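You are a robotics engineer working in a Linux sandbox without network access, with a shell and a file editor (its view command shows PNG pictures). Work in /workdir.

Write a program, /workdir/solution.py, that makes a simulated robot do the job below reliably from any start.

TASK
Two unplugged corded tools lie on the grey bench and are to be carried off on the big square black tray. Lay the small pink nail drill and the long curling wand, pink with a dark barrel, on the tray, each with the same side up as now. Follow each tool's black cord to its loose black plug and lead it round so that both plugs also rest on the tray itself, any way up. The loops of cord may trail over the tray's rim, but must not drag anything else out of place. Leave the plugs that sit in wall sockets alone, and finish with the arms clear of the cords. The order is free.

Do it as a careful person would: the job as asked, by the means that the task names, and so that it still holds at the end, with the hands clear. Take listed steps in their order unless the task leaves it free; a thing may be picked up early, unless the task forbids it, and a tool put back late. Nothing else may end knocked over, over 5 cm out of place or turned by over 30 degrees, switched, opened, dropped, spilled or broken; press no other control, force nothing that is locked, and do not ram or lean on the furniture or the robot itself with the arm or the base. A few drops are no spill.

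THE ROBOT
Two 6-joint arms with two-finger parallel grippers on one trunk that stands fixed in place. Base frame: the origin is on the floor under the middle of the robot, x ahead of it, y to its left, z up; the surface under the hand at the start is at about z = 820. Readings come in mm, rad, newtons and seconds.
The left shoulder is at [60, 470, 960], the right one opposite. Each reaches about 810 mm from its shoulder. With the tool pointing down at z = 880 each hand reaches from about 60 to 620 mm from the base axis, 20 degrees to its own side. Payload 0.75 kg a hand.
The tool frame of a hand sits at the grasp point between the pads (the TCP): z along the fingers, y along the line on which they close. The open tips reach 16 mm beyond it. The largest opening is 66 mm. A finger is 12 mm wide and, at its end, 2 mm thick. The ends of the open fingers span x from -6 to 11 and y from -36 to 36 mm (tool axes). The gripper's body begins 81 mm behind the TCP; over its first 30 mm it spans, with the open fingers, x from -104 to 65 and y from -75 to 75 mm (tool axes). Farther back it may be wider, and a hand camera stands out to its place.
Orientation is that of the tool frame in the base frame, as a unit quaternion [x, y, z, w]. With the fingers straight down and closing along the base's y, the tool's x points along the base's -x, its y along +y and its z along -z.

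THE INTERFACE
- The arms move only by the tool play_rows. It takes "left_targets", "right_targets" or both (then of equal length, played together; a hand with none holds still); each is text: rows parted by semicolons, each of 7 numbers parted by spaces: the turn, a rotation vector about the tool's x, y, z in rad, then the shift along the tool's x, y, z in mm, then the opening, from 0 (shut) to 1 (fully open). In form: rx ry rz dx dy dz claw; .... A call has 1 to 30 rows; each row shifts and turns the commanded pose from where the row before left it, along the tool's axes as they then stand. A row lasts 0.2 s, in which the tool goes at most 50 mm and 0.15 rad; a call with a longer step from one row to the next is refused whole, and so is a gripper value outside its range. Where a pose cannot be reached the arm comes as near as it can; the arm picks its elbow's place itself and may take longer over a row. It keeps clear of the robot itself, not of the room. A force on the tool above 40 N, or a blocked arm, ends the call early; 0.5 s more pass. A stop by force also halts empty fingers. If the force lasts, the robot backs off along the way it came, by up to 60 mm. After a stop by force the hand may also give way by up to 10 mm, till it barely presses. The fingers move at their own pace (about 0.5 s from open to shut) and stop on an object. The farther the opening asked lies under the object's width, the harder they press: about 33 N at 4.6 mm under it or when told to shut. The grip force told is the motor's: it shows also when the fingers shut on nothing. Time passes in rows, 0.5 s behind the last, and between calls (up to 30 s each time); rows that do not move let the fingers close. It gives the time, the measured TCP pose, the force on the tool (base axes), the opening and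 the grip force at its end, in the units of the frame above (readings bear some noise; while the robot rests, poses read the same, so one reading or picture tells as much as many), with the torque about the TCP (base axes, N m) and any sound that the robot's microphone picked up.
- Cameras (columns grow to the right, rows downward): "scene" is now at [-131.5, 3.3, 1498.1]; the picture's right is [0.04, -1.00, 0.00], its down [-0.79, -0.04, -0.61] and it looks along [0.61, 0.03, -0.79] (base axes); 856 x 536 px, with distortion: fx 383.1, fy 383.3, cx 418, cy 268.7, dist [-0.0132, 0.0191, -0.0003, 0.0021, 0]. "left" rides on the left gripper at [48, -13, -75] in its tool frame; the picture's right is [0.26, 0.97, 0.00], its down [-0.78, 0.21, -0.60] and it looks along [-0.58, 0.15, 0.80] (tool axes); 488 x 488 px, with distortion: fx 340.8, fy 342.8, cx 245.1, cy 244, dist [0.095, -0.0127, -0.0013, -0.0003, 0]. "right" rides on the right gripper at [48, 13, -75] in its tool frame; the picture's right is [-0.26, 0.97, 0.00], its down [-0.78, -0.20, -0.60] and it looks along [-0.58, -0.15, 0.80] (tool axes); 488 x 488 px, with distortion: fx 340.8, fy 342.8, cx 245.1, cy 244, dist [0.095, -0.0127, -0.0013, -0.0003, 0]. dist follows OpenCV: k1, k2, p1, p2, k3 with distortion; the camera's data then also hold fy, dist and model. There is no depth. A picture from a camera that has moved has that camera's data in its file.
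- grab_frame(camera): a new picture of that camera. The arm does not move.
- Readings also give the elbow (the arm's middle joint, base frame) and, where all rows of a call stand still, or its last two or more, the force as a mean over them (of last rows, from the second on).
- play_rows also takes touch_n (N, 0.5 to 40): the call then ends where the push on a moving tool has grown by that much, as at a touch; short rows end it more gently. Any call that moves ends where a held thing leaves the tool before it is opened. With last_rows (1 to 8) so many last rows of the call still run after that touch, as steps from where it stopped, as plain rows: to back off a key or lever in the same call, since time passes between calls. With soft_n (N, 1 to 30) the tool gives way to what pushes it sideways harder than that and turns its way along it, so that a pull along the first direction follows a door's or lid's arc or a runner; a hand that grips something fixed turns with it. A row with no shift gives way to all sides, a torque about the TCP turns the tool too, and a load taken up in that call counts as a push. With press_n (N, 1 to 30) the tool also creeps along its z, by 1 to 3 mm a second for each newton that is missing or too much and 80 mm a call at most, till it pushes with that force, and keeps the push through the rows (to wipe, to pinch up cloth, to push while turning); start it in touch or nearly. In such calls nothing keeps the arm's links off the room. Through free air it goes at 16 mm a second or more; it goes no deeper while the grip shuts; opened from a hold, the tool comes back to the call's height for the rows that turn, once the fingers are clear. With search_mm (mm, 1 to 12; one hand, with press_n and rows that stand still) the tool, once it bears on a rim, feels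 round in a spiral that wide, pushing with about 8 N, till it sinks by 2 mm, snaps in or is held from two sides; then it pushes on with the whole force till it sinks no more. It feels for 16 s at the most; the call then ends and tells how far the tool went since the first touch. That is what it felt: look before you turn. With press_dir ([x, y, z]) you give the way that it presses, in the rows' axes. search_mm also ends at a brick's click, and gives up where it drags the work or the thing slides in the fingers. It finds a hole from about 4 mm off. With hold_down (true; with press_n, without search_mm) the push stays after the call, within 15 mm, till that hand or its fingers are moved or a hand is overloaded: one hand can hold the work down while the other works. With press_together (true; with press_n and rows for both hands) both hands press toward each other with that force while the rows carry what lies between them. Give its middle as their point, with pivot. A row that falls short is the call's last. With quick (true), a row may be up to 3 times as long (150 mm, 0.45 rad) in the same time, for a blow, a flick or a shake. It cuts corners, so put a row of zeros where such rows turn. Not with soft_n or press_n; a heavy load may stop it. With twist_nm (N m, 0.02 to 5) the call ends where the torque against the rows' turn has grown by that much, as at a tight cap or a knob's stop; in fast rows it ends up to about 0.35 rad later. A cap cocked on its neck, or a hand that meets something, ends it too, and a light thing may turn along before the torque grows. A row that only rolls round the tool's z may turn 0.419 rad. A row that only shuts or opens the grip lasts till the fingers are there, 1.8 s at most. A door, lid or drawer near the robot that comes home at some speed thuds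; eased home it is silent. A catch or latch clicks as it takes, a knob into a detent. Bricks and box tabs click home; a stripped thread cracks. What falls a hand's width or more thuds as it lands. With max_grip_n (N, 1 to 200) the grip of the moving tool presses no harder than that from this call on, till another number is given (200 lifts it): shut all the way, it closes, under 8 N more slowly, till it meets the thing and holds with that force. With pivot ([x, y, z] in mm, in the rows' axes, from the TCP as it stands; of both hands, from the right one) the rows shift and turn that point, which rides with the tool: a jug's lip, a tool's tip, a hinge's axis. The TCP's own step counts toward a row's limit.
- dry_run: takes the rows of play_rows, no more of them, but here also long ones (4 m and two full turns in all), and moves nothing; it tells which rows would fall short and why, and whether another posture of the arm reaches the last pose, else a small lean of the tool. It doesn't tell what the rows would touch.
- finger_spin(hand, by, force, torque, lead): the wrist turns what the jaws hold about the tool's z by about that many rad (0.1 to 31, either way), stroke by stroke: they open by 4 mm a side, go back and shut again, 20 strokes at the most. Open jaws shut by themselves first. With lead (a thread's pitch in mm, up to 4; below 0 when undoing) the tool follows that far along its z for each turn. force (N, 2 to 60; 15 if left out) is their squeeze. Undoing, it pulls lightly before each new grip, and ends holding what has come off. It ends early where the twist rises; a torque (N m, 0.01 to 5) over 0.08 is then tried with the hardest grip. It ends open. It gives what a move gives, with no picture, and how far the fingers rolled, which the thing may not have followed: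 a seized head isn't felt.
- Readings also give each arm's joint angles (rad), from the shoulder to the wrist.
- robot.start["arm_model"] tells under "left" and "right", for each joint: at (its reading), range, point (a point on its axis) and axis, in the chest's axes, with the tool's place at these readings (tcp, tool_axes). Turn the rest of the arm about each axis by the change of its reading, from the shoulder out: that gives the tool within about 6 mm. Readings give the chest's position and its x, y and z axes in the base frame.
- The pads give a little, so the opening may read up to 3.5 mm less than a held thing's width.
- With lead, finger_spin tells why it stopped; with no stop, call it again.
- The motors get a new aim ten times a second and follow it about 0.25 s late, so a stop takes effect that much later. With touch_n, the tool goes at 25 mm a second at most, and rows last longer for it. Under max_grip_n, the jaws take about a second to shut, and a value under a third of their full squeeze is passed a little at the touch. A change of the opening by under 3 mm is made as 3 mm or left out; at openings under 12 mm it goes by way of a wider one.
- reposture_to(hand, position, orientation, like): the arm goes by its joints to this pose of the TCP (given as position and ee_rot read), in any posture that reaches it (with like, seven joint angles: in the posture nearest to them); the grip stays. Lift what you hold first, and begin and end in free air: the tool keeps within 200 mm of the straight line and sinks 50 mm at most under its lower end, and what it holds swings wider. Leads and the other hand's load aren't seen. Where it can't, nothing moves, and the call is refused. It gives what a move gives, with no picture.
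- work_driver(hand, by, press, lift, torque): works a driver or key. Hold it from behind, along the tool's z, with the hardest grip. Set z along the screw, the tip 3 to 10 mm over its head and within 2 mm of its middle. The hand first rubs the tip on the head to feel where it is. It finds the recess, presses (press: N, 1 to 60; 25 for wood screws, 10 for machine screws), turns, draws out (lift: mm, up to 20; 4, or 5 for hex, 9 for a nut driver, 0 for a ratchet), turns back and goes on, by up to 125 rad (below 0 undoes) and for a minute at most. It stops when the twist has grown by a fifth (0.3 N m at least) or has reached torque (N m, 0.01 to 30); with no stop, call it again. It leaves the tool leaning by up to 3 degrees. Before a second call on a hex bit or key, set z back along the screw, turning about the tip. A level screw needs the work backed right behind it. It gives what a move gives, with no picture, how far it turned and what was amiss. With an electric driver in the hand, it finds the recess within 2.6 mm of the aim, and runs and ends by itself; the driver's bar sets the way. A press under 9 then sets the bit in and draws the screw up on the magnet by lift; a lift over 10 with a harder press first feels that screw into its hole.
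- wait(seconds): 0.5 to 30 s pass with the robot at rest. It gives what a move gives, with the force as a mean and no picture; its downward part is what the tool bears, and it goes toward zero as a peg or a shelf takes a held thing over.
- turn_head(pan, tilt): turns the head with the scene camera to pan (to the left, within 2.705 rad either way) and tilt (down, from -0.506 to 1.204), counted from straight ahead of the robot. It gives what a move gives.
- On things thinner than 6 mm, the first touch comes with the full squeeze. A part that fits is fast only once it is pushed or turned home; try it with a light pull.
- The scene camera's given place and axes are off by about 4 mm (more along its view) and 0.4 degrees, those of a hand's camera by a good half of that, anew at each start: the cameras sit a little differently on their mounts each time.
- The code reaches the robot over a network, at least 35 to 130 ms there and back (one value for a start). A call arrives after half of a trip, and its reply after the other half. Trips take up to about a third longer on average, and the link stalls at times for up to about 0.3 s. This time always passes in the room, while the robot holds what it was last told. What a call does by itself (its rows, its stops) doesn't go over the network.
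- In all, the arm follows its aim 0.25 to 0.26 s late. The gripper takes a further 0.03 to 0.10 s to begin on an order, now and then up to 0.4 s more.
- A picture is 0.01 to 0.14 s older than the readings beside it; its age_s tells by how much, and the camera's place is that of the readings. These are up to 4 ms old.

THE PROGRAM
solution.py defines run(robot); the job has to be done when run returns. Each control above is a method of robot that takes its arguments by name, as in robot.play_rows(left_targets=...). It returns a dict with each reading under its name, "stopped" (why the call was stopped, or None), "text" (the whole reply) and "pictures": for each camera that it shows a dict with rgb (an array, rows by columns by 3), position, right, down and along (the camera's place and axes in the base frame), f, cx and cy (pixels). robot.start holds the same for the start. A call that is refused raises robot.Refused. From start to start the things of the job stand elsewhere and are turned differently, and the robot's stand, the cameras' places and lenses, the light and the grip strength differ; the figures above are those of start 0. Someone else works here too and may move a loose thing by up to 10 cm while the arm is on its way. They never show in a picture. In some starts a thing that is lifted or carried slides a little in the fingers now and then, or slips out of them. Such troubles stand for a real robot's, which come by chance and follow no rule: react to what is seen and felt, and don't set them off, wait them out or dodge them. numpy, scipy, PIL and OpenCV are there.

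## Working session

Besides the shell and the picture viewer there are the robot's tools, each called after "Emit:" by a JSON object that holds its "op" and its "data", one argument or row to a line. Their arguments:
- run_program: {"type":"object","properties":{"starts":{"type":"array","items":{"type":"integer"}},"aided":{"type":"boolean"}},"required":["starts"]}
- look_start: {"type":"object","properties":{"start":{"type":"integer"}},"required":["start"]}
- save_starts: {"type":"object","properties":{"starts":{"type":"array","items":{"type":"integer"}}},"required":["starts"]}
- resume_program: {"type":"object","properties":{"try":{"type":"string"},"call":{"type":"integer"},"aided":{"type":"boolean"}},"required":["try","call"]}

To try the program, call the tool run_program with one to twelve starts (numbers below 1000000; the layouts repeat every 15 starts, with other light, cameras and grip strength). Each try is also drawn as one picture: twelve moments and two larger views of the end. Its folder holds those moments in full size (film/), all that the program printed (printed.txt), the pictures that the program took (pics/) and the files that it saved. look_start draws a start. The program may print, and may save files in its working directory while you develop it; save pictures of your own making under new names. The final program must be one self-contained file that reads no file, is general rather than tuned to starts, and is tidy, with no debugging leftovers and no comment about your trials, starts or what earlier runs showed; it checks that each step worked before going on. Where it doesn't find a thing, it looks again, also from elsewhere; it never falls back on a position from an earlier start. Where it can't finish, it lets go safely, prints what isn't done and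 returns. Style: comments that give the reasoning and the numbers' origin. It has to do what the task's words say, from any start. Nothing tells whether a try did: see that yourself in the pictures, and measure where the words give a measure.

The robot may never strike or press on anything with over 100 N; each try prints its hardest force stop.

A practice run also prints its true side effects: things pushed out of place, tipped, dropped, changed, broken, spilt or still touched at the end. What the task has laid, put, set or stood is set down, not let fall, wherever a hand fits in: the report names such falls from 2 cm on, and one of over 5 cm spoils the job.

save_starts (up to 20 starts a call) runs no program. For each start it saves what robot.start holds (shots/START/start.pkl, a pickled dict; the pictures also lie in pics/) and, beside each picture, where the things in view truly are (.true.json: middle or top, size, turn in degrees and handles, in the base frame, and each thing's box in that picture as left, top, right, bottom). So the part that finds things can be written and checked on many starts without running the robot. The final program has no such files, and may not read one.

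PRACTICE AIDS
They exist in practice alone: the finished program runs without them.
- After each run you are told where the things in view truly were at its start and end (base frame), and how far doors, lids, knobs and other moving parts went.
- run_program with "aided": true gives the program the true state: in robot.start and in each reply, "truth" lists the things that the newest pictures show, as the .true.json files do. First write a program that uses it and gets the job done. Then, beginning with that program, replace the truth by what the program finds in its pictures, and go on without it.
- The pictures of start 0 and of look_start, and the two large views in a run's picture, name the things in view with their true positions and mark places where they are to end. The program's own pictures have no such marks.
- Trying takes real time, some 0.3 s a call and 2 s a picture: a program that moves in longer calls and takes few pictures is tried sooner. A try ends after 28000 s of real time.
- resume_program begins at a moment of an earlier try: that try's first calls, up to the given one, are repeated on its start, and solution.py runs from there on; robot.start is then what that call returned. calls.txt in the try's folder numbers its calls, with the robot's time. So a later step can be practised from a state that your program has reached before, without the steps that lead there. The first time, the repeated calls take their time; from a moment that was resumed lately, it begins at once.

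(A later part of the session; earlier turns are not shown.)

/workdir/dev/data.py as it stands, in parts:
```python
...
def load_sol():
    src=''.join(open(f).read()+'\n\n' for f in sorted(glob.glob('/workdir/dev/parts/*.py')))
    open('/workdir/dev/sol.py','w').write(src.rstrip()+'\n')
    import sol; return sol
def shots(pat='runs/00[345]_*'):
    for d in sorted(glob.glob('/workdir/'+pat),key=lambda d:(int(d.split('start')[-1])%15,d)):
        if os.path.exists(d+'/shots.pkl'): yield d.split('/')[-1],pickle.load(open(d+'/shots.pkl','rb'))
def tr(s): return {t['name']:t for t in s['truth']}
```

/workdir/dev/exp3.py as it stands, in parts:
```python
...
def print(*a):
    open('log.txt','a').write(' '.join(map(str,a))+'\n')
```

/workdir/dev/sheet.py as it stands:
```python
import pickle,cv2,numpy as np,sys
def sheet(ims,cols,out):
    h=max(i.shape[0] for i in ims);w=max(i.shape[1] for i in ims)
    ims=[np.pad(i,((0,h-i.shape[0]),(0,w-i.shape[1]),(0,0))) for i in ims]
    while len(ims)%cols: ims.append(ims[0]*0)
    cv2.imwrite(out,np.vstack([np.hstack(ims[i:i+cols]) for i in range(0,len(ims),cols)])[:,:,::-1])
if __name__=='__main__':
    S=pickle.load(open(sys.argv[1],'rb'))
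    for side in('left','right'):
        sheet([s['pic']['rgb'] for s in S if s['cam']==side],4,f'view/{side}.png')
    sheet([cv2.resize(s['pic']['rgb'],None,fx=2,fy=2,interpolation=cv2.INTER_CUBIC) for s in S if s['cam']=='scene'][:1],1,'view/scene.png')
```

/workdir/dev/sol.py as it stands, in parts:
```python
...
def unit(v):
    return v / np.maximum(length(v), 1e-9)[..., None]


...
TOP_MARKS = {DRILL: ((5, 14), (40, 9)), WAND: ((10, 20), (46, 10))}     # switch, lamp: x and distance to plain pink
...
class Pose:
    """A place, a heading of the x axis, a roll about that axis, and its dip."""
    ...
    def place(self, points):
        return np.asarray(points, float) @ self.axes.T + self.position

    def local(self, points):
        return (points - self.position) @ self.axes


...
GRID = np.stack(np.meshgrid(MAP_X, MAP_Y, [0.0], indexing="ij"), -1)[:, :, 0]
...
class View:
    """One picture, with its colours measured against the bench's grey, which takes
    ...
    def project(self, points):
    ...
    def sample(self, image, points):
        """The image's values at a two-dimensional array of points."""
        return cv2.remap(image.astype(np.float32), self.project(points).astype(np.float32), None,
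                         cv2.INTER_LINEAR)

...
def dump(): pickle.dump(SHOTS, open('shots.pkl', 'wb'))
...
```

```bash
cd /workdir/dev && cat parts/75_plan.py
```

```text
# ---------------------------------------------------------------- planning
# Costs are rough risks: about 1 for any move at all, 10 for a sure failure.

# A move is a row of numbers: which end of the cord (0 tool, 1 plug) and which arm; whether
# the hand is turned by half a turn, whether the thing turns the long way round, and whether
# it is first led round the scale; the fingers' lean along the thing, and across it at the
# start and at the goal; the goal; the heights over the start, midway and over the goal; the
# midway point's shift and extra turn.
(END, SIDE, FLIP, LONG_WAY, LED_ROUND, PITCH, ROLL, GOAL_ROLL, GOAL_X, GOAL_Y, GOAL_YAW,
 LIFT, VIA_Z, DESCENT, VIA_X, VIA_Y, VIA_YAW) = range(17)
MUTATION = np.array([[0, 0, 0, 0, 0, .05, .02, .02, 5, 5, .05, 20, 25, 10, 25, 25, .15],
                     [0, 0, 0, 0, 0, .08, .04, .06, 12, 12, .25, 35, 40, 25, 40, 40, .3]])
CLEARANCE = 62.0    # lifts a thing's underside over the tallest of the others, 45 mm
HOVER = np.array([25.0, 0.0, -100.0])   # from here, in its own axes, the hand has a thing in full view
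ANY_CORNER, STAGING = (0, 1, 2, 3), None
HOPELESS = 60.0     # no plan that costs as much is tried
BASE_EDGE = 200.0   # a loop that comes nearer than this touches the robot's base


def hand_paths(bench, shape, positions, yaws, moves, spacing=None, count=None):
    """The TCP's positions and axes along each move of things that lie at these poses."""
    m = moves.T
    spin = wrap(m[GOAL_YAW] - yaws)
    spin = spin - 2 * np.pi * np.sign(spin) * m[LONG_WAY]
    goal = np.stack([m[GOAL_X], m[GOAL_Y], np.zeros_like(spin)], -1)
    # A thing that is held rolled lands on one foot, some 20 mm from its middle.
    goal[:, 2] = (np.where(outside(bench.survey.tray, TRAY_SIZE, goal) < 0, TRAY_FLOOR, BENCH_Z)
                  + shape.rest + 20 * np.abs(m[GOAL_ROLL]))
    start, goal = positions + turn_z(yaws) @ shape.grasp, goal + turn_z(yaws + spin) @ shape.grasp
    ends = np.stack([np.c_[start, yaws, m[ROLL]], np.c_[goal, yaws + spin, m[GOAL_ROLL]]], 1)
    corners = np.array([[1, 0], [1, 0], [0.5, 0.5], [0, 1], [0, 1]]) @ ends
    corners[:, 1:4, 2] += moves[:, [LIFT, VIA_Z, DESCENT]]
    corners[:, 2, [0, 1, 3]] += moves[:, [VIA_X, VIA_Y, VIA_YAW]]
    if m[LED_ROUND].all():
        corners = corners[:, [0, 1] + [1] * len(bench.way_round) + [2, 3, 4]]
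        corners[:, 2:-3, :3] = bench.way_round
    legs = np.diff(corners, axis=1)
    spans = length(legs * (1, 1, 1, 110, 110)) + 1e-6
    count = count or int(spans.sum(1).max() / spacing) + 2
    run = np.outer(spans.sum(1), np.linspace(0, 1, count))[..., None] - (np.cumsum(spans, 1) - spans)[:, None]
    path = corners[:, :1] + np.clip(run / spans[:, None], 0, 1) @ legs
    held = turn(np.outer(m[PITCH], (0, 1, 0))) @ turn_z(np.pi * m[FLIP]) @ DOWN
    axes = turn_z(path[..., 3]) @ turn(path[..., 4:] * (1, 0, 0)) @ held[:, None]
    return path[..., :3], within_reach(m[SIDE][:, None], path[..., :3], axes)


def hand_path(bench, shape, pose, move):
    """Like hand_paths(), for one move, in steps that the arm can follow."""
    positions, axes = hand_paths(bench, shape, pose.position[None], np.array([pose.yaw]), move[None], spacing=15)
    return positions[0], axes[0]


def crossings(cords):
    """Whether each cord, given by points every half link, crosses itself, and how much higher
    the stretch nearer the plug is there. No loop is shorter than four links."""
    count, rows = cords.shape[1], np.arange(len(cords))
    apart = length(cords[:, :, None, :2] - cords[:, None, :, :2]) + 1e3 * np.tri(count, k=7)
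    first, second = np.divmod(apart.reshape(len(cords), -1).argmin(1), count)
    return apart[rows, first, second] < 20, cords[rows, second, 2] - cords[rows, first, 2]


class Futures(Cords):
    """Cords, each with the poses of its two ends and the moves that led there."""

    FIELDS = Cords.FIELDS + ("places", "yaws", "moves", "cost")

    def __init__(self, shape, poses, points):
        super().__init__(shape, poses[0], points)
        self.places = np.array([[pose.position for pose in poses]])
        self.yaws = np.array([[pose.yaw for pose in poses]])
        self.moves, self.cost = np.zeros((1, 0, 17)), np.zeros(1)

    def feelers(self):
        """Points every half link along the cords; the last is at the plug's underside."""
        nodes = self.nodes()
        points = np.repeat(nodes, 2, 1)[:, :-1]
        points[:, 1::2] = (nodes[:, 1:] + nodes[:, :-1]) / 2
        points[:, -1, 2] -= self.radii[-1] - CORD_RADIUS
        return points


class History:
    """What the robot remembers of one cord."""

    def __init__(self):
        self.first_rest = None  # the shape in which it first lay
        self.plan = ()          # what is left of the last plan
        self.last_end = None    # the end that was moved last
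        self.detours = 0        # moves that brought nothing onto the tray
        self.misses = 0         # grasps in a row that came to nothing
        self.pinned = False     # whether the other tool has come to lie on it
        self.propped = False    # whether its tool was felt to land on something
        self.touch_ups = 2      # moves that may yet be spent on its loop, its tool's tilt or freeing it


class Planner:
    """Searches for up to three moves that bring one tool and its plug onto the tray."""

    def __init__(self, survey, shape, history, rng, wand=None):
        """`wand` is where the wand is going to lie, if the drill goes first."""
        self.shapes, self.tray, self.wand = (shape, PLUG), survey.tray, wand
        self.bench, self.front_edge = Bench(survey, shape), survey.front_edge
        self.history, self.rng = history, rng
        self.goes_first = not all(survey.on_tray(other_tool(shape)))
        self.done = np.array(survey.on_tray(shape))
        self.done[0] &= not (self.done[1] and survey.tilted(shape))     # moving the plug may cure that
        poses = survey.tools[shape], survey.plugs[shape]
        self.now = now = Futures(shape, poses, self.bench.cord)
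        if history.first_rest is None:
            history.first_rest = now.rest
        now.rest = np.float32(turn(MEMORY * turn_between(now.rest, history.first_rest)) @ now.rest)
        for _ in range(3):
            now.settle(self.bench.ground, pull=np.float32(30))
        now.stuck = now.nodes()[..., :2]

    def random_moves(self, end, count, corners):
        """Moves onto the tray, with the thing pointing toward one of these corners; or, for
        STAGING, to some other place on the bench."""
        rng, moves = self.rng, np.zeros((count, 17))
        shape, m = self.shapes[end], moves.T

        def sometimes(share, values):
            return values * (rng.random(values.shape[-1]) < share)

        m[END], m[SIDE], m[FLIP] = end, rng.choice([-1, 1], count), rng.choice(2, count)
        m[LONG_WAY], m[GOAL_YAW] = rng.random(count) < 0.12, rng.uniform(-np.pi, np.pi, count)
        m[PITCH] = rng.normal(0, 0.3 - 0.1 * end, count)
        for column in (ROLL, GOAL_ROLL):
            m[column] = sometimes(0.3, rng.uniform(-0.26, 0.26, count))
        m[[LIFT, VIA_Z]] = CLEARANCE + sometimes(0.4 + 0.4 * end, rng.uniform(0, 160 + 140 * end, (2, count)))
        m[[VIA_X, VIA_Y, VIA_YAW]] = sometimes(0.6, rng.normal(0, (80, 80, 0.4), (count, 3)).T)
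        goals = self.tray.place(rng.uniform(-110, 110, (count, 3)))
        if corners is STAGING:
            goals = (self.now.places[0, end] * 2 + self.tray.position) / 3 + rng.normal(0, 120, (count, 3))
        else:
            diagonals = self.tray.yaw + (rng.choice(corners, count) + 0.5) * np.pi / 2
            m[GOAL_YAW] = diagonals + m[GOAL_YAW] / 4
            if shape is WAND:   # it only fits along a diagonal; its middle is 80 mm up its axis
                m[GOAL_YAW] = rng.normal(diagonals, 0.08)
                goals = (self.tray.position - along(m[GOAL_YAW]) * rng.normal(80, 10, (count, 1))
                         + rng.normal(0, 7, (count, 3)))
        moves[:, [GOAL_X, GOAL_Y]] = goals[:, :2]
        # Some go high above a point of the cord first, which lifts it off what it lies round.
        over = rng.random(count) < 0.15 + 0.15 * end
        via = self.now.nodes()[0, rng.integers(LINKS, size=count)] - (self.now.places[0, end] + goals) / 2
        via += np.c_[rng.normal(0, 60, (count, 2)), rng.uniform(120 + 60 * end, 300 + 300 * end, count)]
        moves[np.ix_(over, [VIA_X, VIA_Y, VIA_Z])] = via[over]
        m[DESCENT] = CLEARANCE + sometimes(0.5, rng.random(count) * (m[VIA_Z] - CLEARANCE))
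        return moves

    def goal_cost(self, futures, end, moves):
        """Is there room for the thing, and for the fingers beside it, where it is to go?"""
        shape, goals, yaws = self.shapes[end], moves[:, [GOAL_X, GOAL_Y, END]] * (1, 1, 0), moves[:, GOAL_YAW]
        discs = discs_at(shape, goals, yaws)
        margin = tray_margin(self.tray, shape, discs)
        cost = np.where(margin > 0, 5 * ramp(margin, 18 + 14 * end, 0) ** 2, np.inf)
        free = ((self.bench.room[cell_of(discs)] - discs[..., 2]).min(-1) > 12)
        cost[free] = 0.0
        cost += (0.8 + 2.5 * self.history.detours) * (free | self.done[end])
        fingers = [shape.grasp * (1, 0, 0) + (0, side * (shape.size[1] / 2 + 6), 9) for side in (-1, 1)]
        bulk = np.hstack([discs, fingers @ turn_z(yaws).swapaxes(1, 2) + goals[:, None]])
        partner = discs_at(self.shapes[1 - end], futures.places[:, 1 - end], futures.yaws[:, 1 - end])
        room = np.minimum(gaps(bulk, partner), gaps(bulk, self.bench.others)).min(1)
        if self.wand is not None:
            room = np.minimum(room, gaps(bulk, discs_at(WAND, self.wand.position, self.wand.yaw)).min(1) - 6)
        on_cord = ramp(gaps(discs, self.bench.other_cord).min(1), 12, -4)
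        return cost + np.where(room > -4, 5 * ramp(room, 20, -4) ** 2, np.inf) + 2.5 * on_cord

    def dodges(self, move):
        """Shifts of a tool's goal to either side, as far as room and reach allow, should its
        plug be dragged under it. The first is away from where that lies now."""
        shifts, moves = self.rng.uniform(-45, 45, (1000, 3)) * (1, 1, 0), np.tile(move, (1000, 1))
        now = self.now.take(np.zeros(1000, int))
        moves[:, [GOAL_X, GOAL_Y]] += shifts[:, :2]
        cost = 2 * self.goal_cost(now, 0, moves) + self.hand_cost(now, 0, moves, 2)
        across = along(move[GOAL_YAW] + np.pi / 2)
        toward_plug = across * np.sign((self.now.places[0, 1, :2] - move[[GOAL_X, GOAL_Y]]) @ across[:2])
        return [shifts[np.argmin(cost + shifts @ way)] for way in (toward_plug, -toward_plug)]

    def hand_cost(self, futures, end, moves, count):
        """Can the arm make the move, with a sound grasp and without touching anything?"""
        shape, yaws = self.shapes[end], futures.yaws[:, end]
        positions, axes = hand_paths(self.bench, shape, futures.places[:, end], yaws, moves, count=count)
        turned = axes @ axes[:, :1].swapaxes(-1, -2)
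        lean, roll = np.arccos(-axes[:, [0, -1], 2, 2].clip(-1, 1)), np.abs(axes[:, [0, -1], 2, 1])
        askew = length((turned[:, -1] @ along(yaws)[..., None])[..., 0] - along(moves[:, GOAL_YAW]))
        cost = strain(moves[:, SIDE, None], positions, axes) + (0.8 * lean ** 2 + 8 * ramp(lean, 0.7, 1.0)).sum(1)
        # Leaning to reach far, the hand turns its load. A tool has to land nearly level, or it
        # tips over, and heading as planned; a plug may land any way up.
        limits = {DRILL: (0.26, 0.1), WAND: (0.2, 0.04), PLUG: (0.6, 0.6)}[shape]
        cost += ((roll / limits[0]) ** 2).sum(1) * 0.7 + (askew / limits[1]) ** 2
        if count == 2:
            return cost
        hovers = positions[:, [0, -1]] + axes[:, [0, -1]] @ HOVER
        hands = (np.hstack([positions, hovers])[:, :, None]
                 + HAND_POINTS @ np.hstack([axes, axes[:, [0, -1]]]).swapaxes(-1, -2))
        underside = (shape.discs * (1, 1, 0) - shape.rest * UP - shape.grasp) @ turn_z(yaws).swapaxes(1, 2)
        load = positions[:, :, None] + underside[:, None] @ turned.swapaxes(-1, -2)
        aloft = positions[..., 2] > positions[:, [0, -1], 2].max(1, keepdims=True) + CLEARANCE - 8
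        cost += self.bench.bumping(hands, 10) + self.bench.bumping(load + ~aloft[..., None, None] * 1e3 * UP, 18)
        # Should it slip, it had better fall onto the bare bench.
        cost += 3 * ramp(positions[..., 0] - self.front_edge, 70, 0).mean(1)
        cost += 30 * self.bench.drag[cell_of(positions)].mean(1)
        return cost

    def advance(self, futures, end, moves):
        """Play these moves on the model, in place, and add what they cost."""
        shape, bench, f = self.shapes[end], self.bench, futures
        f.cost = f.cost + 1 + self.goal_cost(f, end, moves) + self.hand_cost(f, end, moves, 14)
        last_end = f.moves[0, -1, END] if f.moves.size else self.history.last_end
        f.moves = np.hstack([f.moves, moves[:, None]])
        steps = 56 if moves[0, LED_ROUND] else 28 + 8 * end
        positions, axes = hand_paths(bench, shape, f.places[:, end], f.yaws[:, end], moves, count=steps)
        f.cost += ((0.002 if end else 0.008) * (positions[..., 2].max(1) - positions[:, 0, 2] - CLEARANCE)
                   + 0.0005 * length(np.diff(positions, axis=1)).sum(1))      # low and short is safest
        turned = axes @ axes[:, :1].swapaxes(-1, -2)
        point, frame = (f.nodes()[:, -1], f.frames[:, -1]) if end else (f.root, f.root_axes)
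        points = np.float32(positions + (turned @ (point - positions[:, 0])[:, None, :, None])[..., 0])
        frames = np.float32(turned @ frame[:, None])
        tool = discs_at(self.shapes[0], f.places[:, 0], f.yaws[:, 0])
        before, plug_before = f.feelers(), f.nodes()[:, -1]
        hanging = before[..., 0].min(1) < self.front_edge - 20
        if not end:     # only the plug can be lifted high enough to take a loop off the scale
            f.cost += 8 * bench.lasso(before)
        # The model's cord passes through itself and its tool. In truth, what was moved last
        # lies on top, and is hoisted by what lies under it.
        trapped, hoist = crossings(before)[0] & (end != last_end), 0.0
        if end != last_end:
            f.cost += (8 if last_end == 0 else 4) * ramp(gaps(as_discs(before[:, 4:]), tool).min(1), 0, -8)
        for k in range(1, steps):
            if not end:
                f.root, f.root_axes = points[:, k], frames[:, k]
            f.settle(bench.ground, (points[:, k], frames[:, k]) if end else None)
            after = f.feelers()
            f.cost += bench.rubbing(before, after)
            f.cost += bench.nearing(before, after)
            if end:     # the cord must not sweep its own tool along
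                low = ramp(after[:, 4::2, 2] - BENCH_Z, 45, 25) * (gaps(as_discs(after[:, 4::2]), tool[:, ::2]) < 8)
                f.cost += 0.02 * (low * length(after - before)[:, 4::2]).max(1)
            f.cost += 0.1 * ramp(after[..., 0].min(1), BASE_EDGE, BASE_EDGE - 100) * (k > 16)
            f.cost += 0.2 * ramp(length(f.moments()[:, 1:]).max(1), 9e4, 2e5) + ramp(f.tension[:, 8], 900, 3000)
            f.cost += 2 * ramp(f.shove, 400, 2400)      # 1 N is some 1400 mm of cord
            if trapped.any():
                crossed, higher = crossings(after)
                trapped &= crossed
                hoist = np.maximum(hoist, trapped * (higher if end else -higher))
            before = after
        f.cost += 8 * ramp(hoist, 10, 50)
        f.cost += self.release_cost(f, end)
        for _ in range(3):
            f.settle(bench.ground)
        f.cost += bench.rubbing(before, f.feelers())
        if not end:
            f.places[:, 0, :2], f.yaws[:, 0] = moves[:, [GOAL_X, GOAL_Y]], moves[:, GOAL_YAW]
            # Near the bench's edge, a plug that is dragged may fall. The model has no loops
            # that hang over that edge; they pull on the plug far sooner.
            dragged = ramp(length(f.nodes()[:, -1] - plug_before), 10, 100)
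            plug, tool = discs_at(PLUG, f.nodes()[:, -1], f.yaws[:, 1]), discs_at(shape, f.places[:, 0], f.yaws[:, 0])
            f.cost += 6 * dragged ** 0.5 * ramp(gaps(plug, tool).min(1), 60, 0)     # or slide under its tool
            if shape is DRILL:      # it has no stand, so a cord under it tilts it
                f.cost += 2.5 * ramp(gaps(as_discs(f.feelers()[:, 4:]), tool).min(1), 15, -5)
            f.cost += dragged + 8 * ramp(plug_before[:, 0] - self.front_edge, 200, 40) * np.maximum(dragged, hanging)
        f.places[:, 1, :2] += (f.nodes()[:, -1] - plug_before)[:, :2]
        f.yaws[:, 1] = heading(f.frames[:, -1, :, 0])
        f.cost += self.resting_cost(f)
        return f

    def release_cost(self, futures, end):
        """Will the strained cord roll or turn its tool, or fling its plug, once that is let go?
        The limits are the model's figures at which the real cords begin to."""
        moments = futures.moments()
        roll, _, yaw = np.abs(moments[:, :1] @ futures.root_axes)[:, 0].T / (2 if self.shapes[0] is WAND else 1)
        cost = 3 * ramp(roll, 8e3, 3e4) ** 2
        cost += 2 * ramp(yaw, 2e4, 1e5) ** 2
        # A cord that has to climb over a neighbour within its first 140 mm levers its tool up.
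        climbs = ramp(gaps(as_discs(futures.feelers()[:, :4]), self.bench.others), 15, -10)
        cost += (climbs * (4, 3.5, 2.5, 1)).max(1)
        cost += 2 * ramp(length(moments[:, -1]), 2e4, 1e5) * end
        cost += (futures.energy() / 5e4) ** 2
        return cost

    def resting_cost(self, futures):
        """What is amiss with the way in which cord and plug lie after a move."""
        feelers, plug = futures.feelers(), futures.places[:, 1]
        tool = discs_at(self.shapes[0], futures.places[:, 0], futures.yaws[:, 0])
        cord = as_discs(feelers)
        return (4.0 * self.bench.lasso(feelers)
                + 1.0 * ramp(gaps(cord[:, 4:], tool).min(1), 10, -5)
                + 1.5 * ramp(length((feelers[:, :-6] - plug[:, None])[..., :2]).min(1), 50, 25)
                + (2.0 if self.goes_first else 0.7) * ramp(gaps(cord, self.bench.others).min(1), 25, 0)
                + 0.5 * ramp(gaps(cord, self.bench.other_cord).min(1), 25, 5)
                + 4.0 * ramp(plug[:, 0] - min(self.front_edge + 30, self.now.places[0, 1, 0] - 5), 0, -25))

    def final_cost(self, futures):
        """What is amiss if this is how the pair is left."""
        nodes = np.hstack([futures.places[:, :1], futures.nodes()])
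        nearest = nodes[:, 1:, 0].min(1) - BASE_EDGE
        cost = 4 * ramp(nearest, 75, 0) ** 2 + 3 * ramp(nearest, 0, -100)
        cost += 3 * ramp(nodes[..., 2].max(1) - BENCH_Z, 80, 250)   # a high arch may yet fall over
        inside = ramp(outside(self.tray, TRAY_SIZE, nodes), 10, -20)
        cost += 0.05 * inside.sum(1)
        if self.goes_first:     # the wand parts the tray: its own plug goes right, the drill left
            origin, yaw = ((self.wand.position[None], np.array([self.wand.yaw])) if self.wand is not None
                           else (futures.places[:, 0], futures.yaws[:, 0]))
            left = along(yaw + np.pi / 2) * np.sign(np.cos(yaw))[:, None]
            offset = ((nodes - origin[:, None]) * left[:, None]).sum(-1)
            trespass = inside * (ramp(offset, 10, 50) if self.shapes[0] is WAND else ramp(offset, 50, 10))
            cost += 0.5 * trespass.sum(1) + 2.5 * trespass[:, [0, -1]].sum(1)
        return cost

    def missing(self, futures):
        """For each future and each end of the cord, how surely it is not yet on the tray."""
        off = np.stack([ramp(tray_margin(self.tray, shape, discs_at(shape, futures.places[:, end],
                                                                    futures.yaws[:, end])), 6, -12)
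                        for end, shape in enumerate(self.shapes)], 1)
        moved = (futures.moves[..., END, None] == (0, 1)).any(1)
        unchanged = length(futures.places - self.now.places) < 8
        return np.where(moved, off, np.where(self.done, off * ~unchanged, 1.0))

    def total(self, futures):
        return futures.cost + self.final_cost(futures) + 8 * self.missing(futures).sum(1)

    def promise(self, futures):
        """Like total(), for plans that are still to be continued."""
        return futures.cost + 0.3 * self.final_cost(futures) + 2 * self.missing(futures).sum(1)

    def branch(self, parents, end, corners, count):
        """So many futures one move on, sifted by the cheap tests first; or None."""
        moves = self.random_moves(end, 120 * count, corners)
        moves[:, LED_ROUND] = end and parents is self.now and self.bench.lasso(parents.feelers())[0] > 0.3
        index = self.rng.integers(len(parents.cost), size=len(moves))
        cost = 0.6 * self.rng.gumbel(size=len(moves))       # keeps the choice varied
        tests = ((self.goal_cost, 30), (lambda *a: self.hand_cost(*a, 2), 4), (lambda *a: self.hand_cost(*a, 14), 1))
        for test, keep in tests:
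            for part in np.array_split(np.arange(len(moves)), len(moves) // 2000 + 1):     # saves memory
                poses = SimpleNamespace(places=parents.places[index[part]], yaws=parents.yaws[index[part]])
                cost[part] += test(poses, end, moves[part])
            best = np.argsort(cost)[:min(keep * count, (cost < 20).sum())]
            cost, moves, index = cost[best], moves[best], index[best]
            if not len(best):
                return None
        return self.advance(parents.take(index), end, moves)

    def replay(self, plans):
        """Play whole plans, all with the same order of ends, each on a slightly different cord."""
        futures = self.now.take(np.zeros(len(plans), int))
        futures.stiffness *= np.float32(self.rng.lognormal(0, 0.3, len(plans)))
        futures.friction *= np.float32(self.rng.lognormal(0, 0.3, futures.friction.shape))
        futures.rest = np.float32(turn(self.rng.normal(0, 0.04, (len(plans), LINKS, 3))) @ futures.rest)
        for moves in plans.swapaxes(0, 1):
            self.advance(futures, int(moves[0, END]), moves)
        return futures

    def judge(self, plans, measure, repeats):
        """The least cost, as a mean over so many cords, and the eight best plans in order."""
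        costs = np.nan_to_num(measure(self.replay(np.repeat(plans, repeats, 0))), nan=HOPELESS)
        costs = np.minimum(costs, HOPELESS).reshape(-1, repeats).mean(1)
        return costs.min(), plans[np.argsort(costs)[:8]]

    def breed(self, plans, measure):
        """Mix and vary good plans once, and judge the outcome."""
        rng, ends = self.rng, plans[0, :, END].astype(int)
        varied, mates = plans[rng.integers(len(plans), size=(2, 64))]
        alike = ((varied == mates)[..., :PITCH].all(-1)
                 & (np.abs(varied - mates)[..., GOAL_YAW] < 0.7) & (rng.random(varied.shape[:2]) < 0.5))
        varied[alike] = (varied[alike] + mates[alike]) / 2
        varied += (rng.normal(size=varied.shape) * MUTATION[ends] * rng.lognormal(0, 0.5, (64, len(ends), 1))
                   * (rng.random(varied.shape) < 0.35))
        varied[..., LIFT:DESCENT + 1] = np.maximum(varied[..., LIFT:DESCENT + 1], CLEARANCE)
        plans = np.vstack([plans, self.judge(varied, measure, 1)[1]])
        return self.judge(plans, measure, 3)

    def step_off(self):
        """The best single move of the tool to some place that is off the other cord."""
        def measure(futures):
            tool = discs_at(self.shapes[0], futures.places[:, 0], futures.yaws[:, 0])
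            return self.promise(futures) + 12 * ramp(gaps(tool, self.bench.other_cord).min(1), 25, 0)

        options = [(HOPELESS, [()])]
        for futures in filter(None, (self.branch(self.now, 0, corners, 150) for corners in (ANY_CORNER, STAGING))):
            options.append(self.breed(futures.moves[np.argsort(measure(futures))[:8]], measure))
        return min(options, key=lambda option: option[0])[1][0]

    def explore(self, effort):
        """A beam search. For each promising order of ends: (cost, the best plans)."""
        found, level, bound = [], [self.now], HOPELESS
        for _ in range(3):
            children = []
            for parents in level:
                order = parents.moves[0, :, END].tolist()
                lacking = self.missing(parents).min(0) > 0.9
                # Each way of laying the tool gets a beam of its own, or the easiest would crowd out the rest.
                kinds = [(0, [corner]) for corner in ANY_CORNER] if lacking[0] else [(0, ANY_CORNER)]
                for end, corners in kinds + [(1, ANY_CORNER), (0, STAGING), (1, STAGING)]:
                    staging = corners is STAGING
                    left = lacking[1 - end] + int(staging)
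                    if (len(order) + 1 + left > 3 or parents.cost.min() + 1.8 * (1 + left) > bound
                            or staging and (end in order or not lacking[end])):
                        continue
                    wide = lacking[end] and corners in (ANY_CORNER, STAGING)
                    futures = self.branch(parents, end, corners, effort * (110 if wide else 50))
                    if futures is None:
                        continue
                    measure = self.promise if left else self.total
                    ranking = futures.moves[np.argsort(measure(futures))]
                    cost, plans = self.judge(ranking[:12], measure, 2)
                    if not left:
                        found.append((cost, plans))
                        bound = min(bound, cost)
                    elif not order:     # a first move that is hard to get right is worth refining
                        better = plans
                        for _ in range(4 * (effort - 1)):
                            better = self.breed(better, measure)[1]
                        plans = np.vstack([plans, better])
                    if staging:         # only the next move shows which place is a good one
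                        plans = np.vstack([plans, ranking[:min(80, (measure(futures) < cost + 2).sum())]])
                    children.append(self.replay(plans))
            level = sorted(children, key=lambda f: ((self.missing(f).min(0) > 0.9).sum(), f.cost.min()))
        return found

    def search(self):
        """(cost, moves) of the best plan found; no moves if the pair is best left as it is.
        The riskier the best plan so far, the longer the search goes on."""
        def ranked(entries):
            return sorted(entries, key=lambda entry: entry[0])

        best = (self.total(self.now)[0] if self.done.all() else HOPELESS, [()])
        kept = [(0.0, self.history.plan[None])] if len(self.history.plan) else []
        for effort in (1, 2, 3):
            herds = kept + ranked(self.explore(effort))[:3]
            for size in np.repeat((4, 3, 2, 1, 1), (effort + 2) // 2):
                herds = ranked(self.breed(plans, self.total) for _, plans in herds[:size])
                herds = [herd for herd in herds if herd[0] < 1.3 * herds[0][0]]
            kept = ranked(self.judge(plans, self.total, 10) for _, plans in herds)[:1]
            best = ranked([best] + kept)[0]
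            note("  attempt", [(round(float(c), 1), p[0, :, END].astype(int).tolist()) for c, p in kept])  #DEV
            if best[0] < 2.5 * (~self.done).sum() + 2 * effort:
                break
        return best[0], best[1][0]
```

```bash
cd /workdir/dev && cat parts/80_arm.py parts/99_dev.py; cat data.py ed.py; ls
```

```text
# ---------------------------------------------------------------- moving the arms

FULL_OPENING = 66.0
EMPTY = 8.0             # fingers that shut further hold nothing, or only a cord
PROPPED = 18.0          # two cords under a thing raise it by 14 mm, a plug by over 22
ROW_TURN = 0.14         # a row may turn by 0.15 rad at most
NEAR = np.array([0.0, 0.0, -45.0])      # from a grasp: the fingertips are still just above the thing
PARK = np.array([260.0, 0.0, 160.0])    # from the shoulder: there the arm hides none of the things


class Stopped(Exception):
    pass


class Arm:
    """Rows are steps from the commanded pose, so that is kept here beside the measured one."""

    def __init__(self, robot, side):
        self.robot, self.side, self.name = robot, side, "left" if side > 0 else "right"
        self.read(robot.start)
        self.aim, self.aim_axes = self.position, self.axes
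        self.opening = self.release = FULL_OPENING

    def read(self, reply):
        self.position = np.array(reply[self.name + "_position"], float)
        self.axes = Rotation.from_quat(reply[self.name + "_ee_rot"]).as_matrix()
        self.width, self.force = reply[self.name + "_grip_width"], reply[self.name + "_force"]
        self.reply = reply  #DEV

    def play(self, rows):
        for first in range(0, len(rows), 30):
            text = ";".join(" ".join("%.5f" % value for value in (*row, self.opening / FULL_OPENING))
                            for row in rows[first:first + 30])
            reply = self.robot.play_rows(**{self.name + "_targets": text})
            self.read(reply)
            note("   ", self.name, reply["time_s"], self.aim.round(), (self.position - self.aim).round(1), "F", reply[self.name + "_force"], "w", self.width, "q", np.array(reply[self.name + "_joint angles"]), reply["stopped"] or "")  #DEV
            if reply["stopped"]:
                self.stop(reply["stopped"])
        # The soft joints give by up to 35 mm and 0.06 rad; much more is a pose out of reach.
        if (length(self.position - self.aim) > 55
                or Rotation.from_matrix(self.axes.T @ self.aim_axes).magnitude() > 0.2):
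            self.stop("the arm fell short")

    def stop(self, reason):
        self.aim, self.aim_axes = self.position, self.axes
        raise Stopped(reason)

    def follow(self, positions, axes, step):
        """Go through these poses, by at most `step` mm a row."""
        rows = []
        for position, frame in zip(positions, axes):
            spin, shift = Rotation.from_matrix(self.aim_axes.T @ frame).as_rotvec(), position - self.aim
            count = int(max(length(spin) / ROW_TURN, length(shift) / step) - 1e-3) + 1
            rows += [(*spin / count, *shift @ self.aim_axes @ turn(spin * k / count) / count)
                     for k in range(count)]
            self.aim, self.aim_axes = position, frame
        self.play(rows)

    def arrive(self, position, axes, step):
        """Go on downward to a pose. The arm trails its aim by the same few mm as long as
        it keeps its direction, so the aim is set off by that much."""
        self.follow([position + self.aim - self.position], [axes], step)

    def swing(self, position, axes):
        """Go straight through free air, turning the way round that the wrist's roll allows."""
        change, ways = axes @ self.aim_axes.T, []
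        short = np.arctan2(change[1, 0] - change[0, 1], change[0, 0] + change[1, 1])
        for spin in (short, short - np.copysign(2 * np.pi, short)):
            tilt = Rotation.from_matrix(turn_z(-spin) @ change).as_rotvec()
            count = int(max((abs(spin) + length(tilt)) / ROW_TURN, length(position - self.aim) / 40)) + 2
            shares = np.linspace(0, 1, count)
            positions = self.aim + np.outer(shares, position - self.aim)
            frames = turn_z(shares * spin) @ turn(np.outer(shares, tilt)) @ self.aim_axes
            ways.append((positions[1:], within_reach(self.side, positions, frames)[1:]))
        self.follow(*min(ways, key=lambda way: posture(self.side, *way)[3].max()), 40)

    def set_opening(self, opening):
        self.opening = min(opening, FULL_OPENING)
        self.play([(0.0,) * 6] * 2)

    def hover(self, position, axes):
        """Come down to where the camera sees the whole of a thing that is to be grasped so."""
        place = position + axes @ HOVER
        self.swing(place + 30 * UP, axes)
        self.follow([place], [within_reach(self.side, place, axes)], 30)

    def draw_near(self, position, axes):
        self.arrive(position + axes @ NEAR, axes, 20)

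    def take(self, shape, position, axes, opening=FULL_OPENING):
        """Go on to the grasp and shut the fingers; they open again unless they read the thing's width."""
        if opening != self.opening:
            self.set_opening(opening)
        self.arrive(position, axes, 15)
        if self.force[2] > 12:      # friction alone reads up to 8 N; fingertips that press would jam
            self.follow([self.aim + 5 * UP], [axes], 5)
        self.set_opening(0.0)
        sound = shape.widths[0] < self.width < shape.widths[1]
        # A plug that its cord twists would wedge itself between half-open fingers and ride
        # up with them. For other things they open less, for the neighbours' sake.
        self.release = FULL_OPENING if shape is PLUG else self.width + 16
        if not sound:
            self.set_opening(opening)
        return sound

    def set_down(self, position, axes, dodges=()):
        """Lower the thing till it bears on what is under it, and let go. If that is more than
        a cord or two, it is first tried again, shifted by each of `dodges`. Returns whether it lies flat."""
        place, dodges = position, list(dodges)
        while True:
            self.arrive(place - 3 * UP, axes, 10)
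            flat = self.position[2] < place[2] + PROPPED
            note("landed", self.position[2] - place[2], place - position)  #DEV
            if flat or not dodges:
                self.set_opening(self.release)
                return flat
            last, place = place, position + dodges.pop(0)
            axes = within_reach(self.side, place, axes)
            self.follow([last + 60 * UP, place + 60 * UP, place + 22 * UP], [axes] * 3, 20)

    def let_go(self):
        """After a stop: if the hand still holds something, lower it till it touches, then open."""
        if self.opening > 0:
            return
        if self.width > EMPTY and self.aim[2] > BENCH_Z + 30:
            with contextlib.suppress(Stopped):
                self.follow([np.r_[self.aim[:2], BENCH_Z + 20]], [self.aim_axes], 8)
        with contextlib.suppress(Stopped):
            self.set_opening(self.release)

    def park(self):
        """Draw the empty fingers out along themselves, rise and go to the parking place."""
        place = shoulder_of(self.side) + PARK
        for _ in range(3):
            try:
                if self.aim[2] < BENCH_Z + 110:
                    # Rising, the hand runs true to its aim, so that is set to where it is.
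                    back = (np.r_[self.position[:2], self.aim[2]]
                            - np.outer((12, 45, 90), self.aim_axes[:, 2]) + np.outer((0, 0, 45), UP))
                    self.follow(back, [self.aim_axes] * 2 + [within_reach(self.side, back[2], self.aim_axes)], 25)
                self.opening = FULL_OPENING
                self.swing(place, DOWN)
                return
            except Stopped:
                continue
        # Elbow up, facing ahead, with the wrist bent down and unturned.
        self.read(self.robot.reposture_to(hand=self.name, position=place.tolist(), orientation=[0, 1, 0, 0],
                                          like=[0, -0.3, 0, 1.7, 0, 1.7, 0]))
        self.aim, self.aim_axes = self.position, self.axes
#DEV-BEGIN
import pickle
LOG = []
SHOTS = []
def note(*a):
    np.set_printoptions(precision=2, suppress=True, linewidth=200)
    LOG.append(' '.join('%.2f' % x if isinstance(x, (float, np.floating)) else str(x) for x in a))
    if SAVE: open('log.txt', 'a').write(LOG[-1] + '\n')
SAVE = False
def dump(): pickle.dump(SHOTS, open('shots.pkl', 'wb'))
def flat(p): return np.r_[p.position, p.yaw, p.roll, p.dip]
def shot(robot, cam):
    r = robot.grab_frame(camera=cam)
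    SHOTS.append(dict(tag='', cam=cam, pic=r['pictures'][cam], truth=r.get('truth')))
    dump()
    return r['pictures'][cam]
def keep_survey(job):
    s = job.survey
    if s.shot is not SHOTS[-1]: SHOTS.append(dict(s.shot))
    note('doubts', list(s.doubts.values()), [(c[:2], *np.round(flat(p)[[0, 1, 3]] * (1, 1, 57.3)).astype(int).tolist()) for c, p in s.clips.items()])
    SHOTS[-1].update(tag='survey', expected={k.name: v for k, v in job.expected.items()}, sighted={k.name: flat(v) for k, v in job.sighted.items()}, missed=list(job.missed),
        tools={k.name: flat(v) for k, v in s.tools.items()}, plugs={k.name: flat(v) for k, v in s.plugs.items()}, lines={k.name: v for k, v in s.lines.items()}, tray=flat(s.tray))
    note('SURVEY', len(SHOTS) - 1, *[(k.name[:4], int(s.on_tray(k)[0]), int(s.on_tray(k)[1]), int(s.lines[k][:, 0].min())) for k in s.tools]); dump()
def keep_close(shape, expected, pose, match, grey):
    SHOTS[-1].update(tag='close', shape=shape.name, expected=flat(expected), pose=flat(pose), match=match, grey=grey)
    note('close', len(SHOTS) - 1, shape.name, (pose.position - expected.position).round(1), wrap(pose.yaw - expected.yaw), pose.roll, 'match', match); dump()
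def keep_plan(planner, move):
    e = int(move[END]); f = planner.now.take([0])
    p = hand_paths(planner.bench, planner.shapes[e], f.places[:, e], f.yaws[:, e], move[None], count=20)[0][0]
    planner.advance(f, e, move[None])
    [s for s in SHOTS if s['tag'] == 'survey'][-1].update(move=move, tool=planner.shapes[0].name, path=p, future=np.vstack([f.root, f.nodes()[0]]), wand=None if planner.wand is None else flat(planner.wand)); dump()
#DEV-END
import pickle,glob,numpy as np,os,sys,types
def load_sol():
    src=''.join(open(f).read()+'\n\n' for f in sorted(glob.glob('/workdir/dev/parts/*.py')))
    open('/workdir/dev/sol.py','w').write(src.rstrip()+'\n')
    import sol; return sol
def shots(pat='runs/00[345]_*'):
    for d in sorted(glob.glob('/workdir/'+pat),key=lambda d:(int(d.split('start')[-1])%15,d)):
        if os.path.exists(d+'/shots.pkl'): yield d.split('/')[-1],pickle.load(open(d+'/shots.pkl','rb'))
def tr(s): return {t['name']:t for t in s['truth']}
import glob
def _f(f): return glob.glob('/workdir/dev/parts/%s*.py'%f)[0]
def sub(f,a,b):
    f=_f(f);t=open(f).read(); assert t.count(a)==1,(f,a,t.count(a)); open(f,'w').write(t.replace(a,b))
def cut(f,a,z,b):
    f=_f(f);t=open(f).read(); assert t.count(a)==1,(f,a,t.count(a)); i=t.index(a); j=t.index(z,i) if z else len(t); open(f,'w').write(t[:i]+b+t[j:])
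A.npy
R.pkl
base0.py
build.py
camerr.py
cl.py
clips.pkl
clog.sh
col.py
crop.py
crops.pkl
data.py
draw.py
e1.py
e10.py
e11.py
e2.py
e3.py
e4.py
e5.py
e6.py
e7.py
e8.py
e9.py
ed.py
ends.py
ev.py
exp2.py
exp3.py
fit.py
fit2.py
lay.py
mont.py
over.py
parts
parts_bak12
parts_bak13
parts_bak14
parts_bak15
parts_bak16
parts_bak17
pics.py
rs.py
rv.py
seq.py
sheet.py
snaps.py
sol.py
surveys.pkl
t1.py
t10.py
t11.py
t12.py
t13.py
t14.py
t15.py
t16.py
t17.py
t18.py
t19.py
t2.py
t20.py
t21.py
t22.py
t23.py
t24.py
t25.py
t26.py
t27.py
t28.py
t29.py
t3.py
t30.py
t31.py
t32.py
t33.py
t34.py
t35.py
t36.py
t37.py
t38.py
t39.py
t4.py
t40.py
t41.pkl
t41.py
t42.py
t43.py
t44.py
t45.py
t46.py
t5.py
t6.py
t7.py
t8.py
t9.py
why.py
x1.py
x2.py
x3.py
x_clip.py
x_tip.py
x_up.py
xs.py
z.py
```

```bash
cd /workdir/dev && cp -r parts parts_bak18 && ls ../runs | tr '\n' ' '; echo; cat t46.py; cat parts/55_close.py; du -sh ../runs; df -h /workdir | tail -1
```

```text
002_start0 003_start0 003_start9 004_start0 004_start12 004_start4 004_start8 005_start1 005_start10 005_start11 005_start13 005_start14 005_start19 005_start2 005_start3 005_start5 005_start6 005_start7 006_start9 007_start0 007_start1 007_start2 007_start3 007_start4 007_start5 007_start6 007_start7 008_start0 008_start1 008_start2 008_start3 008_start4 008_start5 008_start6 008_start7 009_start15 009_start16 009_start18 009_start23 009_start25 009_start26 009_start27 009_start28 009_start29 010_start33 010_start38 010_start42 010_start44 011_start33 012_start48 012_start49 012_start53 012_start59 016_start110 016_start122 016_start126 016_start128 016_start129 016_start157 017_start157 018_start4 019_start49 020_start49 021_start0 021_start11 021_start13 021_start8 022_start161 022_start163 022_start169 022_start172 023_start172 024_start180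 024_start181 024_start183 024_start189 024_start190 024_start192 025_start190 026_start190 027_start182 027_start185 027_start186 027_start187 027_start188 027_start194 028_start198 028_start199 028_start202 028_start205 028_start206 028_start208 029_start208 030_start3 030_start6 030_start9 031_start12 031_start9 032_start9 033_start9 034_start12 034_start9 035_start214 035_start221 035_start223 035_start229 035_start236 035_start238 036_start210 036_start213 036_start215 036_start217 036_start218 036_start220 036_start224 
from data import *
import cv2
from sheet import sheet
d,S=next(shots('runs/'+sys.argv[1]));ims=[]
for i in map(int,sys.argv[2].split(',')):
    s=S[i];im=s['pic']['rgb']
    im=cv2.resize(im[150:400,140:520],(608,400),interpolation=cv2.INTER_CUBIC) if s['cam']=='scene' else cv2.resize(im,(400,400))
    cv2.putText(im,str(i),(2,18),0,.7,(255,0,0),2);ims.append(im)
    if 'tools' in s: print(i,s['tools']['nail drill'].round(2))
sheet(ims,3,'../view/a.png')
# ---------------------------------------------------------------- close looks with a hand camera

def edge_images(view):
    """For 12 directions across an edge, how clear an edge each pixel has. A step of 15 %
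    in brightness counts in full, so a plug on the tray counts as much as on the bench."""
    angles, images = np.arange(12) * np.pi / 12, 0.0
    for channel in (np.log(view.light + 0.05), 2.0 * view.red / (blur(view.light, 1) + 0.1)):
        down, right = np.gradient(blur(channel, 1.3))
        across = np.abs([right * np.cos(a) + down * np.sin(a) for a in angles])
        images = np.maximum(images, np.tanh(np.maximum(across - np.roll(across, 6, 0) - 0.008, 0) / 0.035))
    return images


def outline_of(view, parts):
    """Pixels along the silhouette of two convex parts, and the direction across it at each."""
    hulls = [cv2.convexHull(view.project(part).astype(np.float32))[:, 0] for part in parts]
    pixels, directions = [], []
    for hull, other, count in zip(hulls, hulls[::-1], (61, 31)):
        ring = resample(np.vstack([hull, hull[:1]]), count)
        middles = (ring[1:] + ring[:-1]) / 2
        free = [cv2.pointPolygonTest(other, tuple(point), False) < 0 for point in middles]
        pixels.append(middles[free])
        directions.append(np.round(heading(np.diff(ring, axis=0))[free] * 12 / np.pi + 6).astype(int) % 12)
    return np.vstack(pixels), np.concatenate(directions)


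def plug_close_up(view, expected, spread):
    """The plug's pose and a measure of the match (over 0.5 for a plug), from its outline.
    `spread` is how far in mm it may lie from where it is expected."""
    edges = edge_images(view)
    not_rubber = blur(np.maximum(ramp(view.light, 0.6, 0.95), view.gaudy), 2)
    filling = 0.6 * PLUG.body[::13]
    pixel = length(expected.position - view.eye) / view.lens["f"]
    shifts = np.stack(np.meshgrid(*[np.arange(-2.5 * spread, 2.5 * spread, 2.0) / pixel] * 2), -1).reshape(-1, 2)

    def match(pose, images, shift):
        pixels, directions = outline_of(view, parts_of(PLUG, pose))
        limit = np.array(view.shape[::-1]) - 1
        (u, v), (a, b) = (np.clip(p + shift[:, None] + 0.5, 0, limit).astype(int).T
                          for p in (pixels, view.project(pose.place(filling))))
        doubt = (0.02 * (length(shift) * pixel / spread) ** 2 + 0.015 * pose.roll ** 2 + 0.03 * pose.dip ** 2
                 + 0.02 * ((pose.position[2] - expected.position[2]) / 8) ** 2
                 + 0.04 * min(abs(wrap(pose.yaw - expected.yaw)), 1.0))
        return images[directions[:, None], v, u].mean(0) - 0.3 * not_rubber[b, a].mean(0) - doubt

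    coarse = np.array([blur(cv2.dilate(image, np.ones((5, 5))), 1.5) for image in edges])
    fine = np.array([blur(cv2.dilate(image, np.ones((3, 3))), 1.2) for image in edges])
    starts = []
    for yaw in expected.yaw + np.radians(np.arange(0, 360, 15)):
        for tilt in ((0.0, 0.0), (-0.6, 0.0), (0.6, 0.0), (1.5, 0.0), (0.0, 0.8)):
            scores = match(Pose(expected.position, yaw, *tilt), coarse, shifts)
            moved = expected.position + view.axes[:, :2] @ shifts[scores.argmax()] * pixel
            starts.append((scores.max(), *view.at_height(moved, expected.position[2]), yaw, *tilt))

    def pose_of(p):
        return Pose(view.at_height(np.r_[p[:2], expected.position[2]], p[2]), *p[3:])

    def score(p):
        far = 0.02 * (length(p[:2] - expected.position[:2]) / spread) ** 2
        return match(pose_of(p), fine, np.zeros((1, 2)))[0] - far

    value, best = max((climb(score, start[1:], (2, 2, 5, 0.12, 0.25, 0.25), 3)
                       for start in sorted(starts)[-8:]), key=lambda fit: fit[0])
    return pose_of(best), value


def tool_close_up(view, shape, expected):
    """A tool's pose and the share of its silhouette that is pink. Dark pixels may be a
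    finger or a cord in front of it, so they count little."""
    hue, lit = blur(view.red / (view.light + 0.1), 1.5), view.light > 0.5
    inside = lit & (view.mask([expected.place(shape.body)]) > 0.5)
    if inside.sum() < 100:
        return expected, 0.0
    # The wand is so pale that the threshold has to come from the picture itself. The
    # bench beside it catches up to half of its hue.
    plain, full = np.percentile(hue[lit], 30).clip(-0.03, 0.02), np.percentile(hue[inside], 75)
    pink = ramp((hue - plain) / max(full - plain, 0.05), 0.42, 0.68)
    pink *= ramp(view.light, 0.36, 0.5) * (1 - view.gaudy)
    pink[ndimage.binary_fill_holes(pink > 0.9)] = 1     # the switch and the lamp
    return fit_tool(view, shape, (2 * pink - 0.9) * (1 - 0.6 * view.dark), expected, True)


def levelled(view, pose, seen):
    """A fitted place, brought nearer to the height at which the thing was `seen` to lie:
    the silhouette's size is a poor measure of that."""
    height = seen.position[2] + np.clip(0.4 * (pose.position[2] - seen.position[2]), -4, 6)
    return view.at_height(pose.position, height)
3.5G	../runs
/dev/vda        252G  5.7G   76G   7% /
```

```bash
cd /workdir/dev && cat > t47.py <<'E'
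from data import *
m=load_sol()
rows=[]
for name,sh in shots('runs/0[23]*'):
    for i,s in enumerate(sh):
        if s['tag']!='survey' or 'tools' not in s: continue
        middle=(m.GRID[...,0]>260)&(m.GRID[...,0]<700)&(np.abs(m.GRID[...,1])<540)
        view=m.View(s['pic'],m.GRID[middle][::13]+m.BENCH_Z*m.UP)
        for shape in (m.DRILL,m.WAND):
            f=s['tools'][shape.name]; pose=m.Pose(f[:3],f[3])
            rolls=np.radians(np.arange(-90,91,5)); normals=np.stack([0*rolls,-np.sin(rolls),np.cos(rolls)],-1)
            sc=[];li=[]
            for x,distance in m.TOP_MARKS[shape]:
                places=normals[:,None]*shape.size[2]/2+np.outer(x+np.array([-3,0,3]),(1,0,0))
                b,k,a=(view.sample(view.red,pose.place(places+(d,0,0))) for d in (-distance,0,distance))
                sc.append((np.minimum(b,a)-k).max(1)*(normals@m.unit(pose.local(view.eye))>0))
            u,v=view.project(pose.position).astype(int)
            crop=s['pic']['rgb'][max(v-45,0):v+45,max(u-45,0):u+45].copy()
            z=tr(s).get(shape.name,{}).get('middle',[0,0,0])[2] if s.get('truth') else 0
            rows.append((name,i,shape.name,np.array(sc),crop,z,s['lines'],f))
pickle.dump(rows,open('t47.pkl','wb'));print(len(rows))
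E
time python t47.py
```

```text
790
real	0m11.231s
user	0m8.903s
sys	0m0.912s
```

```bash
cd /workdir/dev && cat > t48.py <<'E'
import pickle,numpy as np,cv2
from sheet import sheet
rows=pickle.load(open('t47.pkl','rb'));R=np.arange(-90,91,5);ims=[]
for name,i,n,sc,crop,z,lines,f in rows:
    t=sc.sum(0);old=R[t.argmax()] if t.max()>.06 else 180
    per=[(int(R[s.argmax()]),round(float(s.max()),2)) for s in sc]
    if abs(old)>=23:
        print(len(ims),name,i,n[:4],old,per,round(float(t[15:22].max()),2),z)
        im=cv2.resize(crop,(200,200),interpolation=cv2.INTER_CUBIC);cv2.putText(im,'%d %s %d'%(len(ims),n[0],old),(2,14),0,.5,(255,0,0),2);ims.append(im)
sheet(ims[:42],7,'../view/a.png')
E
python t48.py
```

```text
0 022_start169 31 nail 25 [(20, 0.18), (25, 0.07)] 0.21 0
1 022_start172 14 curl 25 [(20, 0.09), (25, 0.08)] 0.14 0
2 027_start187 20 curl 180 [(-25, 0.01), (15, 0.01)] 0.0 0
3 027_start187 24 curl 180 [(90, -0.0), (0, 0.0)] -0.0 0
4 027_start187 26 curl 180 [(-10, 0.0), (-20, 0.01)] 0.01 0
5 027_start187 33 curl -80 [(-80, 0.1), (-80, 0.11)] -0.0 0
6 027_start187 35 curl -85 [(-80, 0.09), (-85, 0.11)] 0.02 0
7 027_start187 43 curl 180 [(-90, 0.01), (-90, 0.03)] 0.01 0
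8 027_start187 45 curl 180 [(10, 0.01), (-15, 0.01)] 0.02 0
9 027_start187 48 curl 180 [(-60, 0.0), (-25, 0.01)] 0.0 0
10 027_start187 50 curl 180 [(-5, 0.0), (30, 0.02)] 0.01 0
11 027_start187 55 curl 180 [(55, 0.01), (-60, 0.01)] -0.01 0
12 027_start187 59 curl 180 [(-90, 0.02), (-90, 0.02)] 0.0 0
13 027_start187 63 curl 180 [(-55, 0.02), (-85, 0.02)] 0.0 0
14 027_start187 67 curl 180 [(-10, 0.02), (-65, 0.02)] 0.02 0
15 036_start218 24 nail 45 [(-25, 0.14), (50, 0.07)] 0.13 0
16 036_start218 28 nail 180 [(50, 0.02), (55, -0.0)] -0.05 0
17 036_start218 30 nail 180 [(15, 0.03), (-30, 0.04)] -0.1 0
18 036_start218 33 nail -55 [(55, -0.0), (-50, 0.08)] -0.01 0
19 036_start218 36 nail -75 [(-60, 0.02), (-75, 0.09)] 0.0 0
20 036_start218 39 nail 180 [(60, 0.02), (0, 0.02)] -0.04 0
21 036_start218 42 nail 25 [(20, 0.07), (-30, 0.03)] 0.06 0
22 036_start218 46 nail 30 [(20, 0.22), (30, 0.1)] 0.28 0
```

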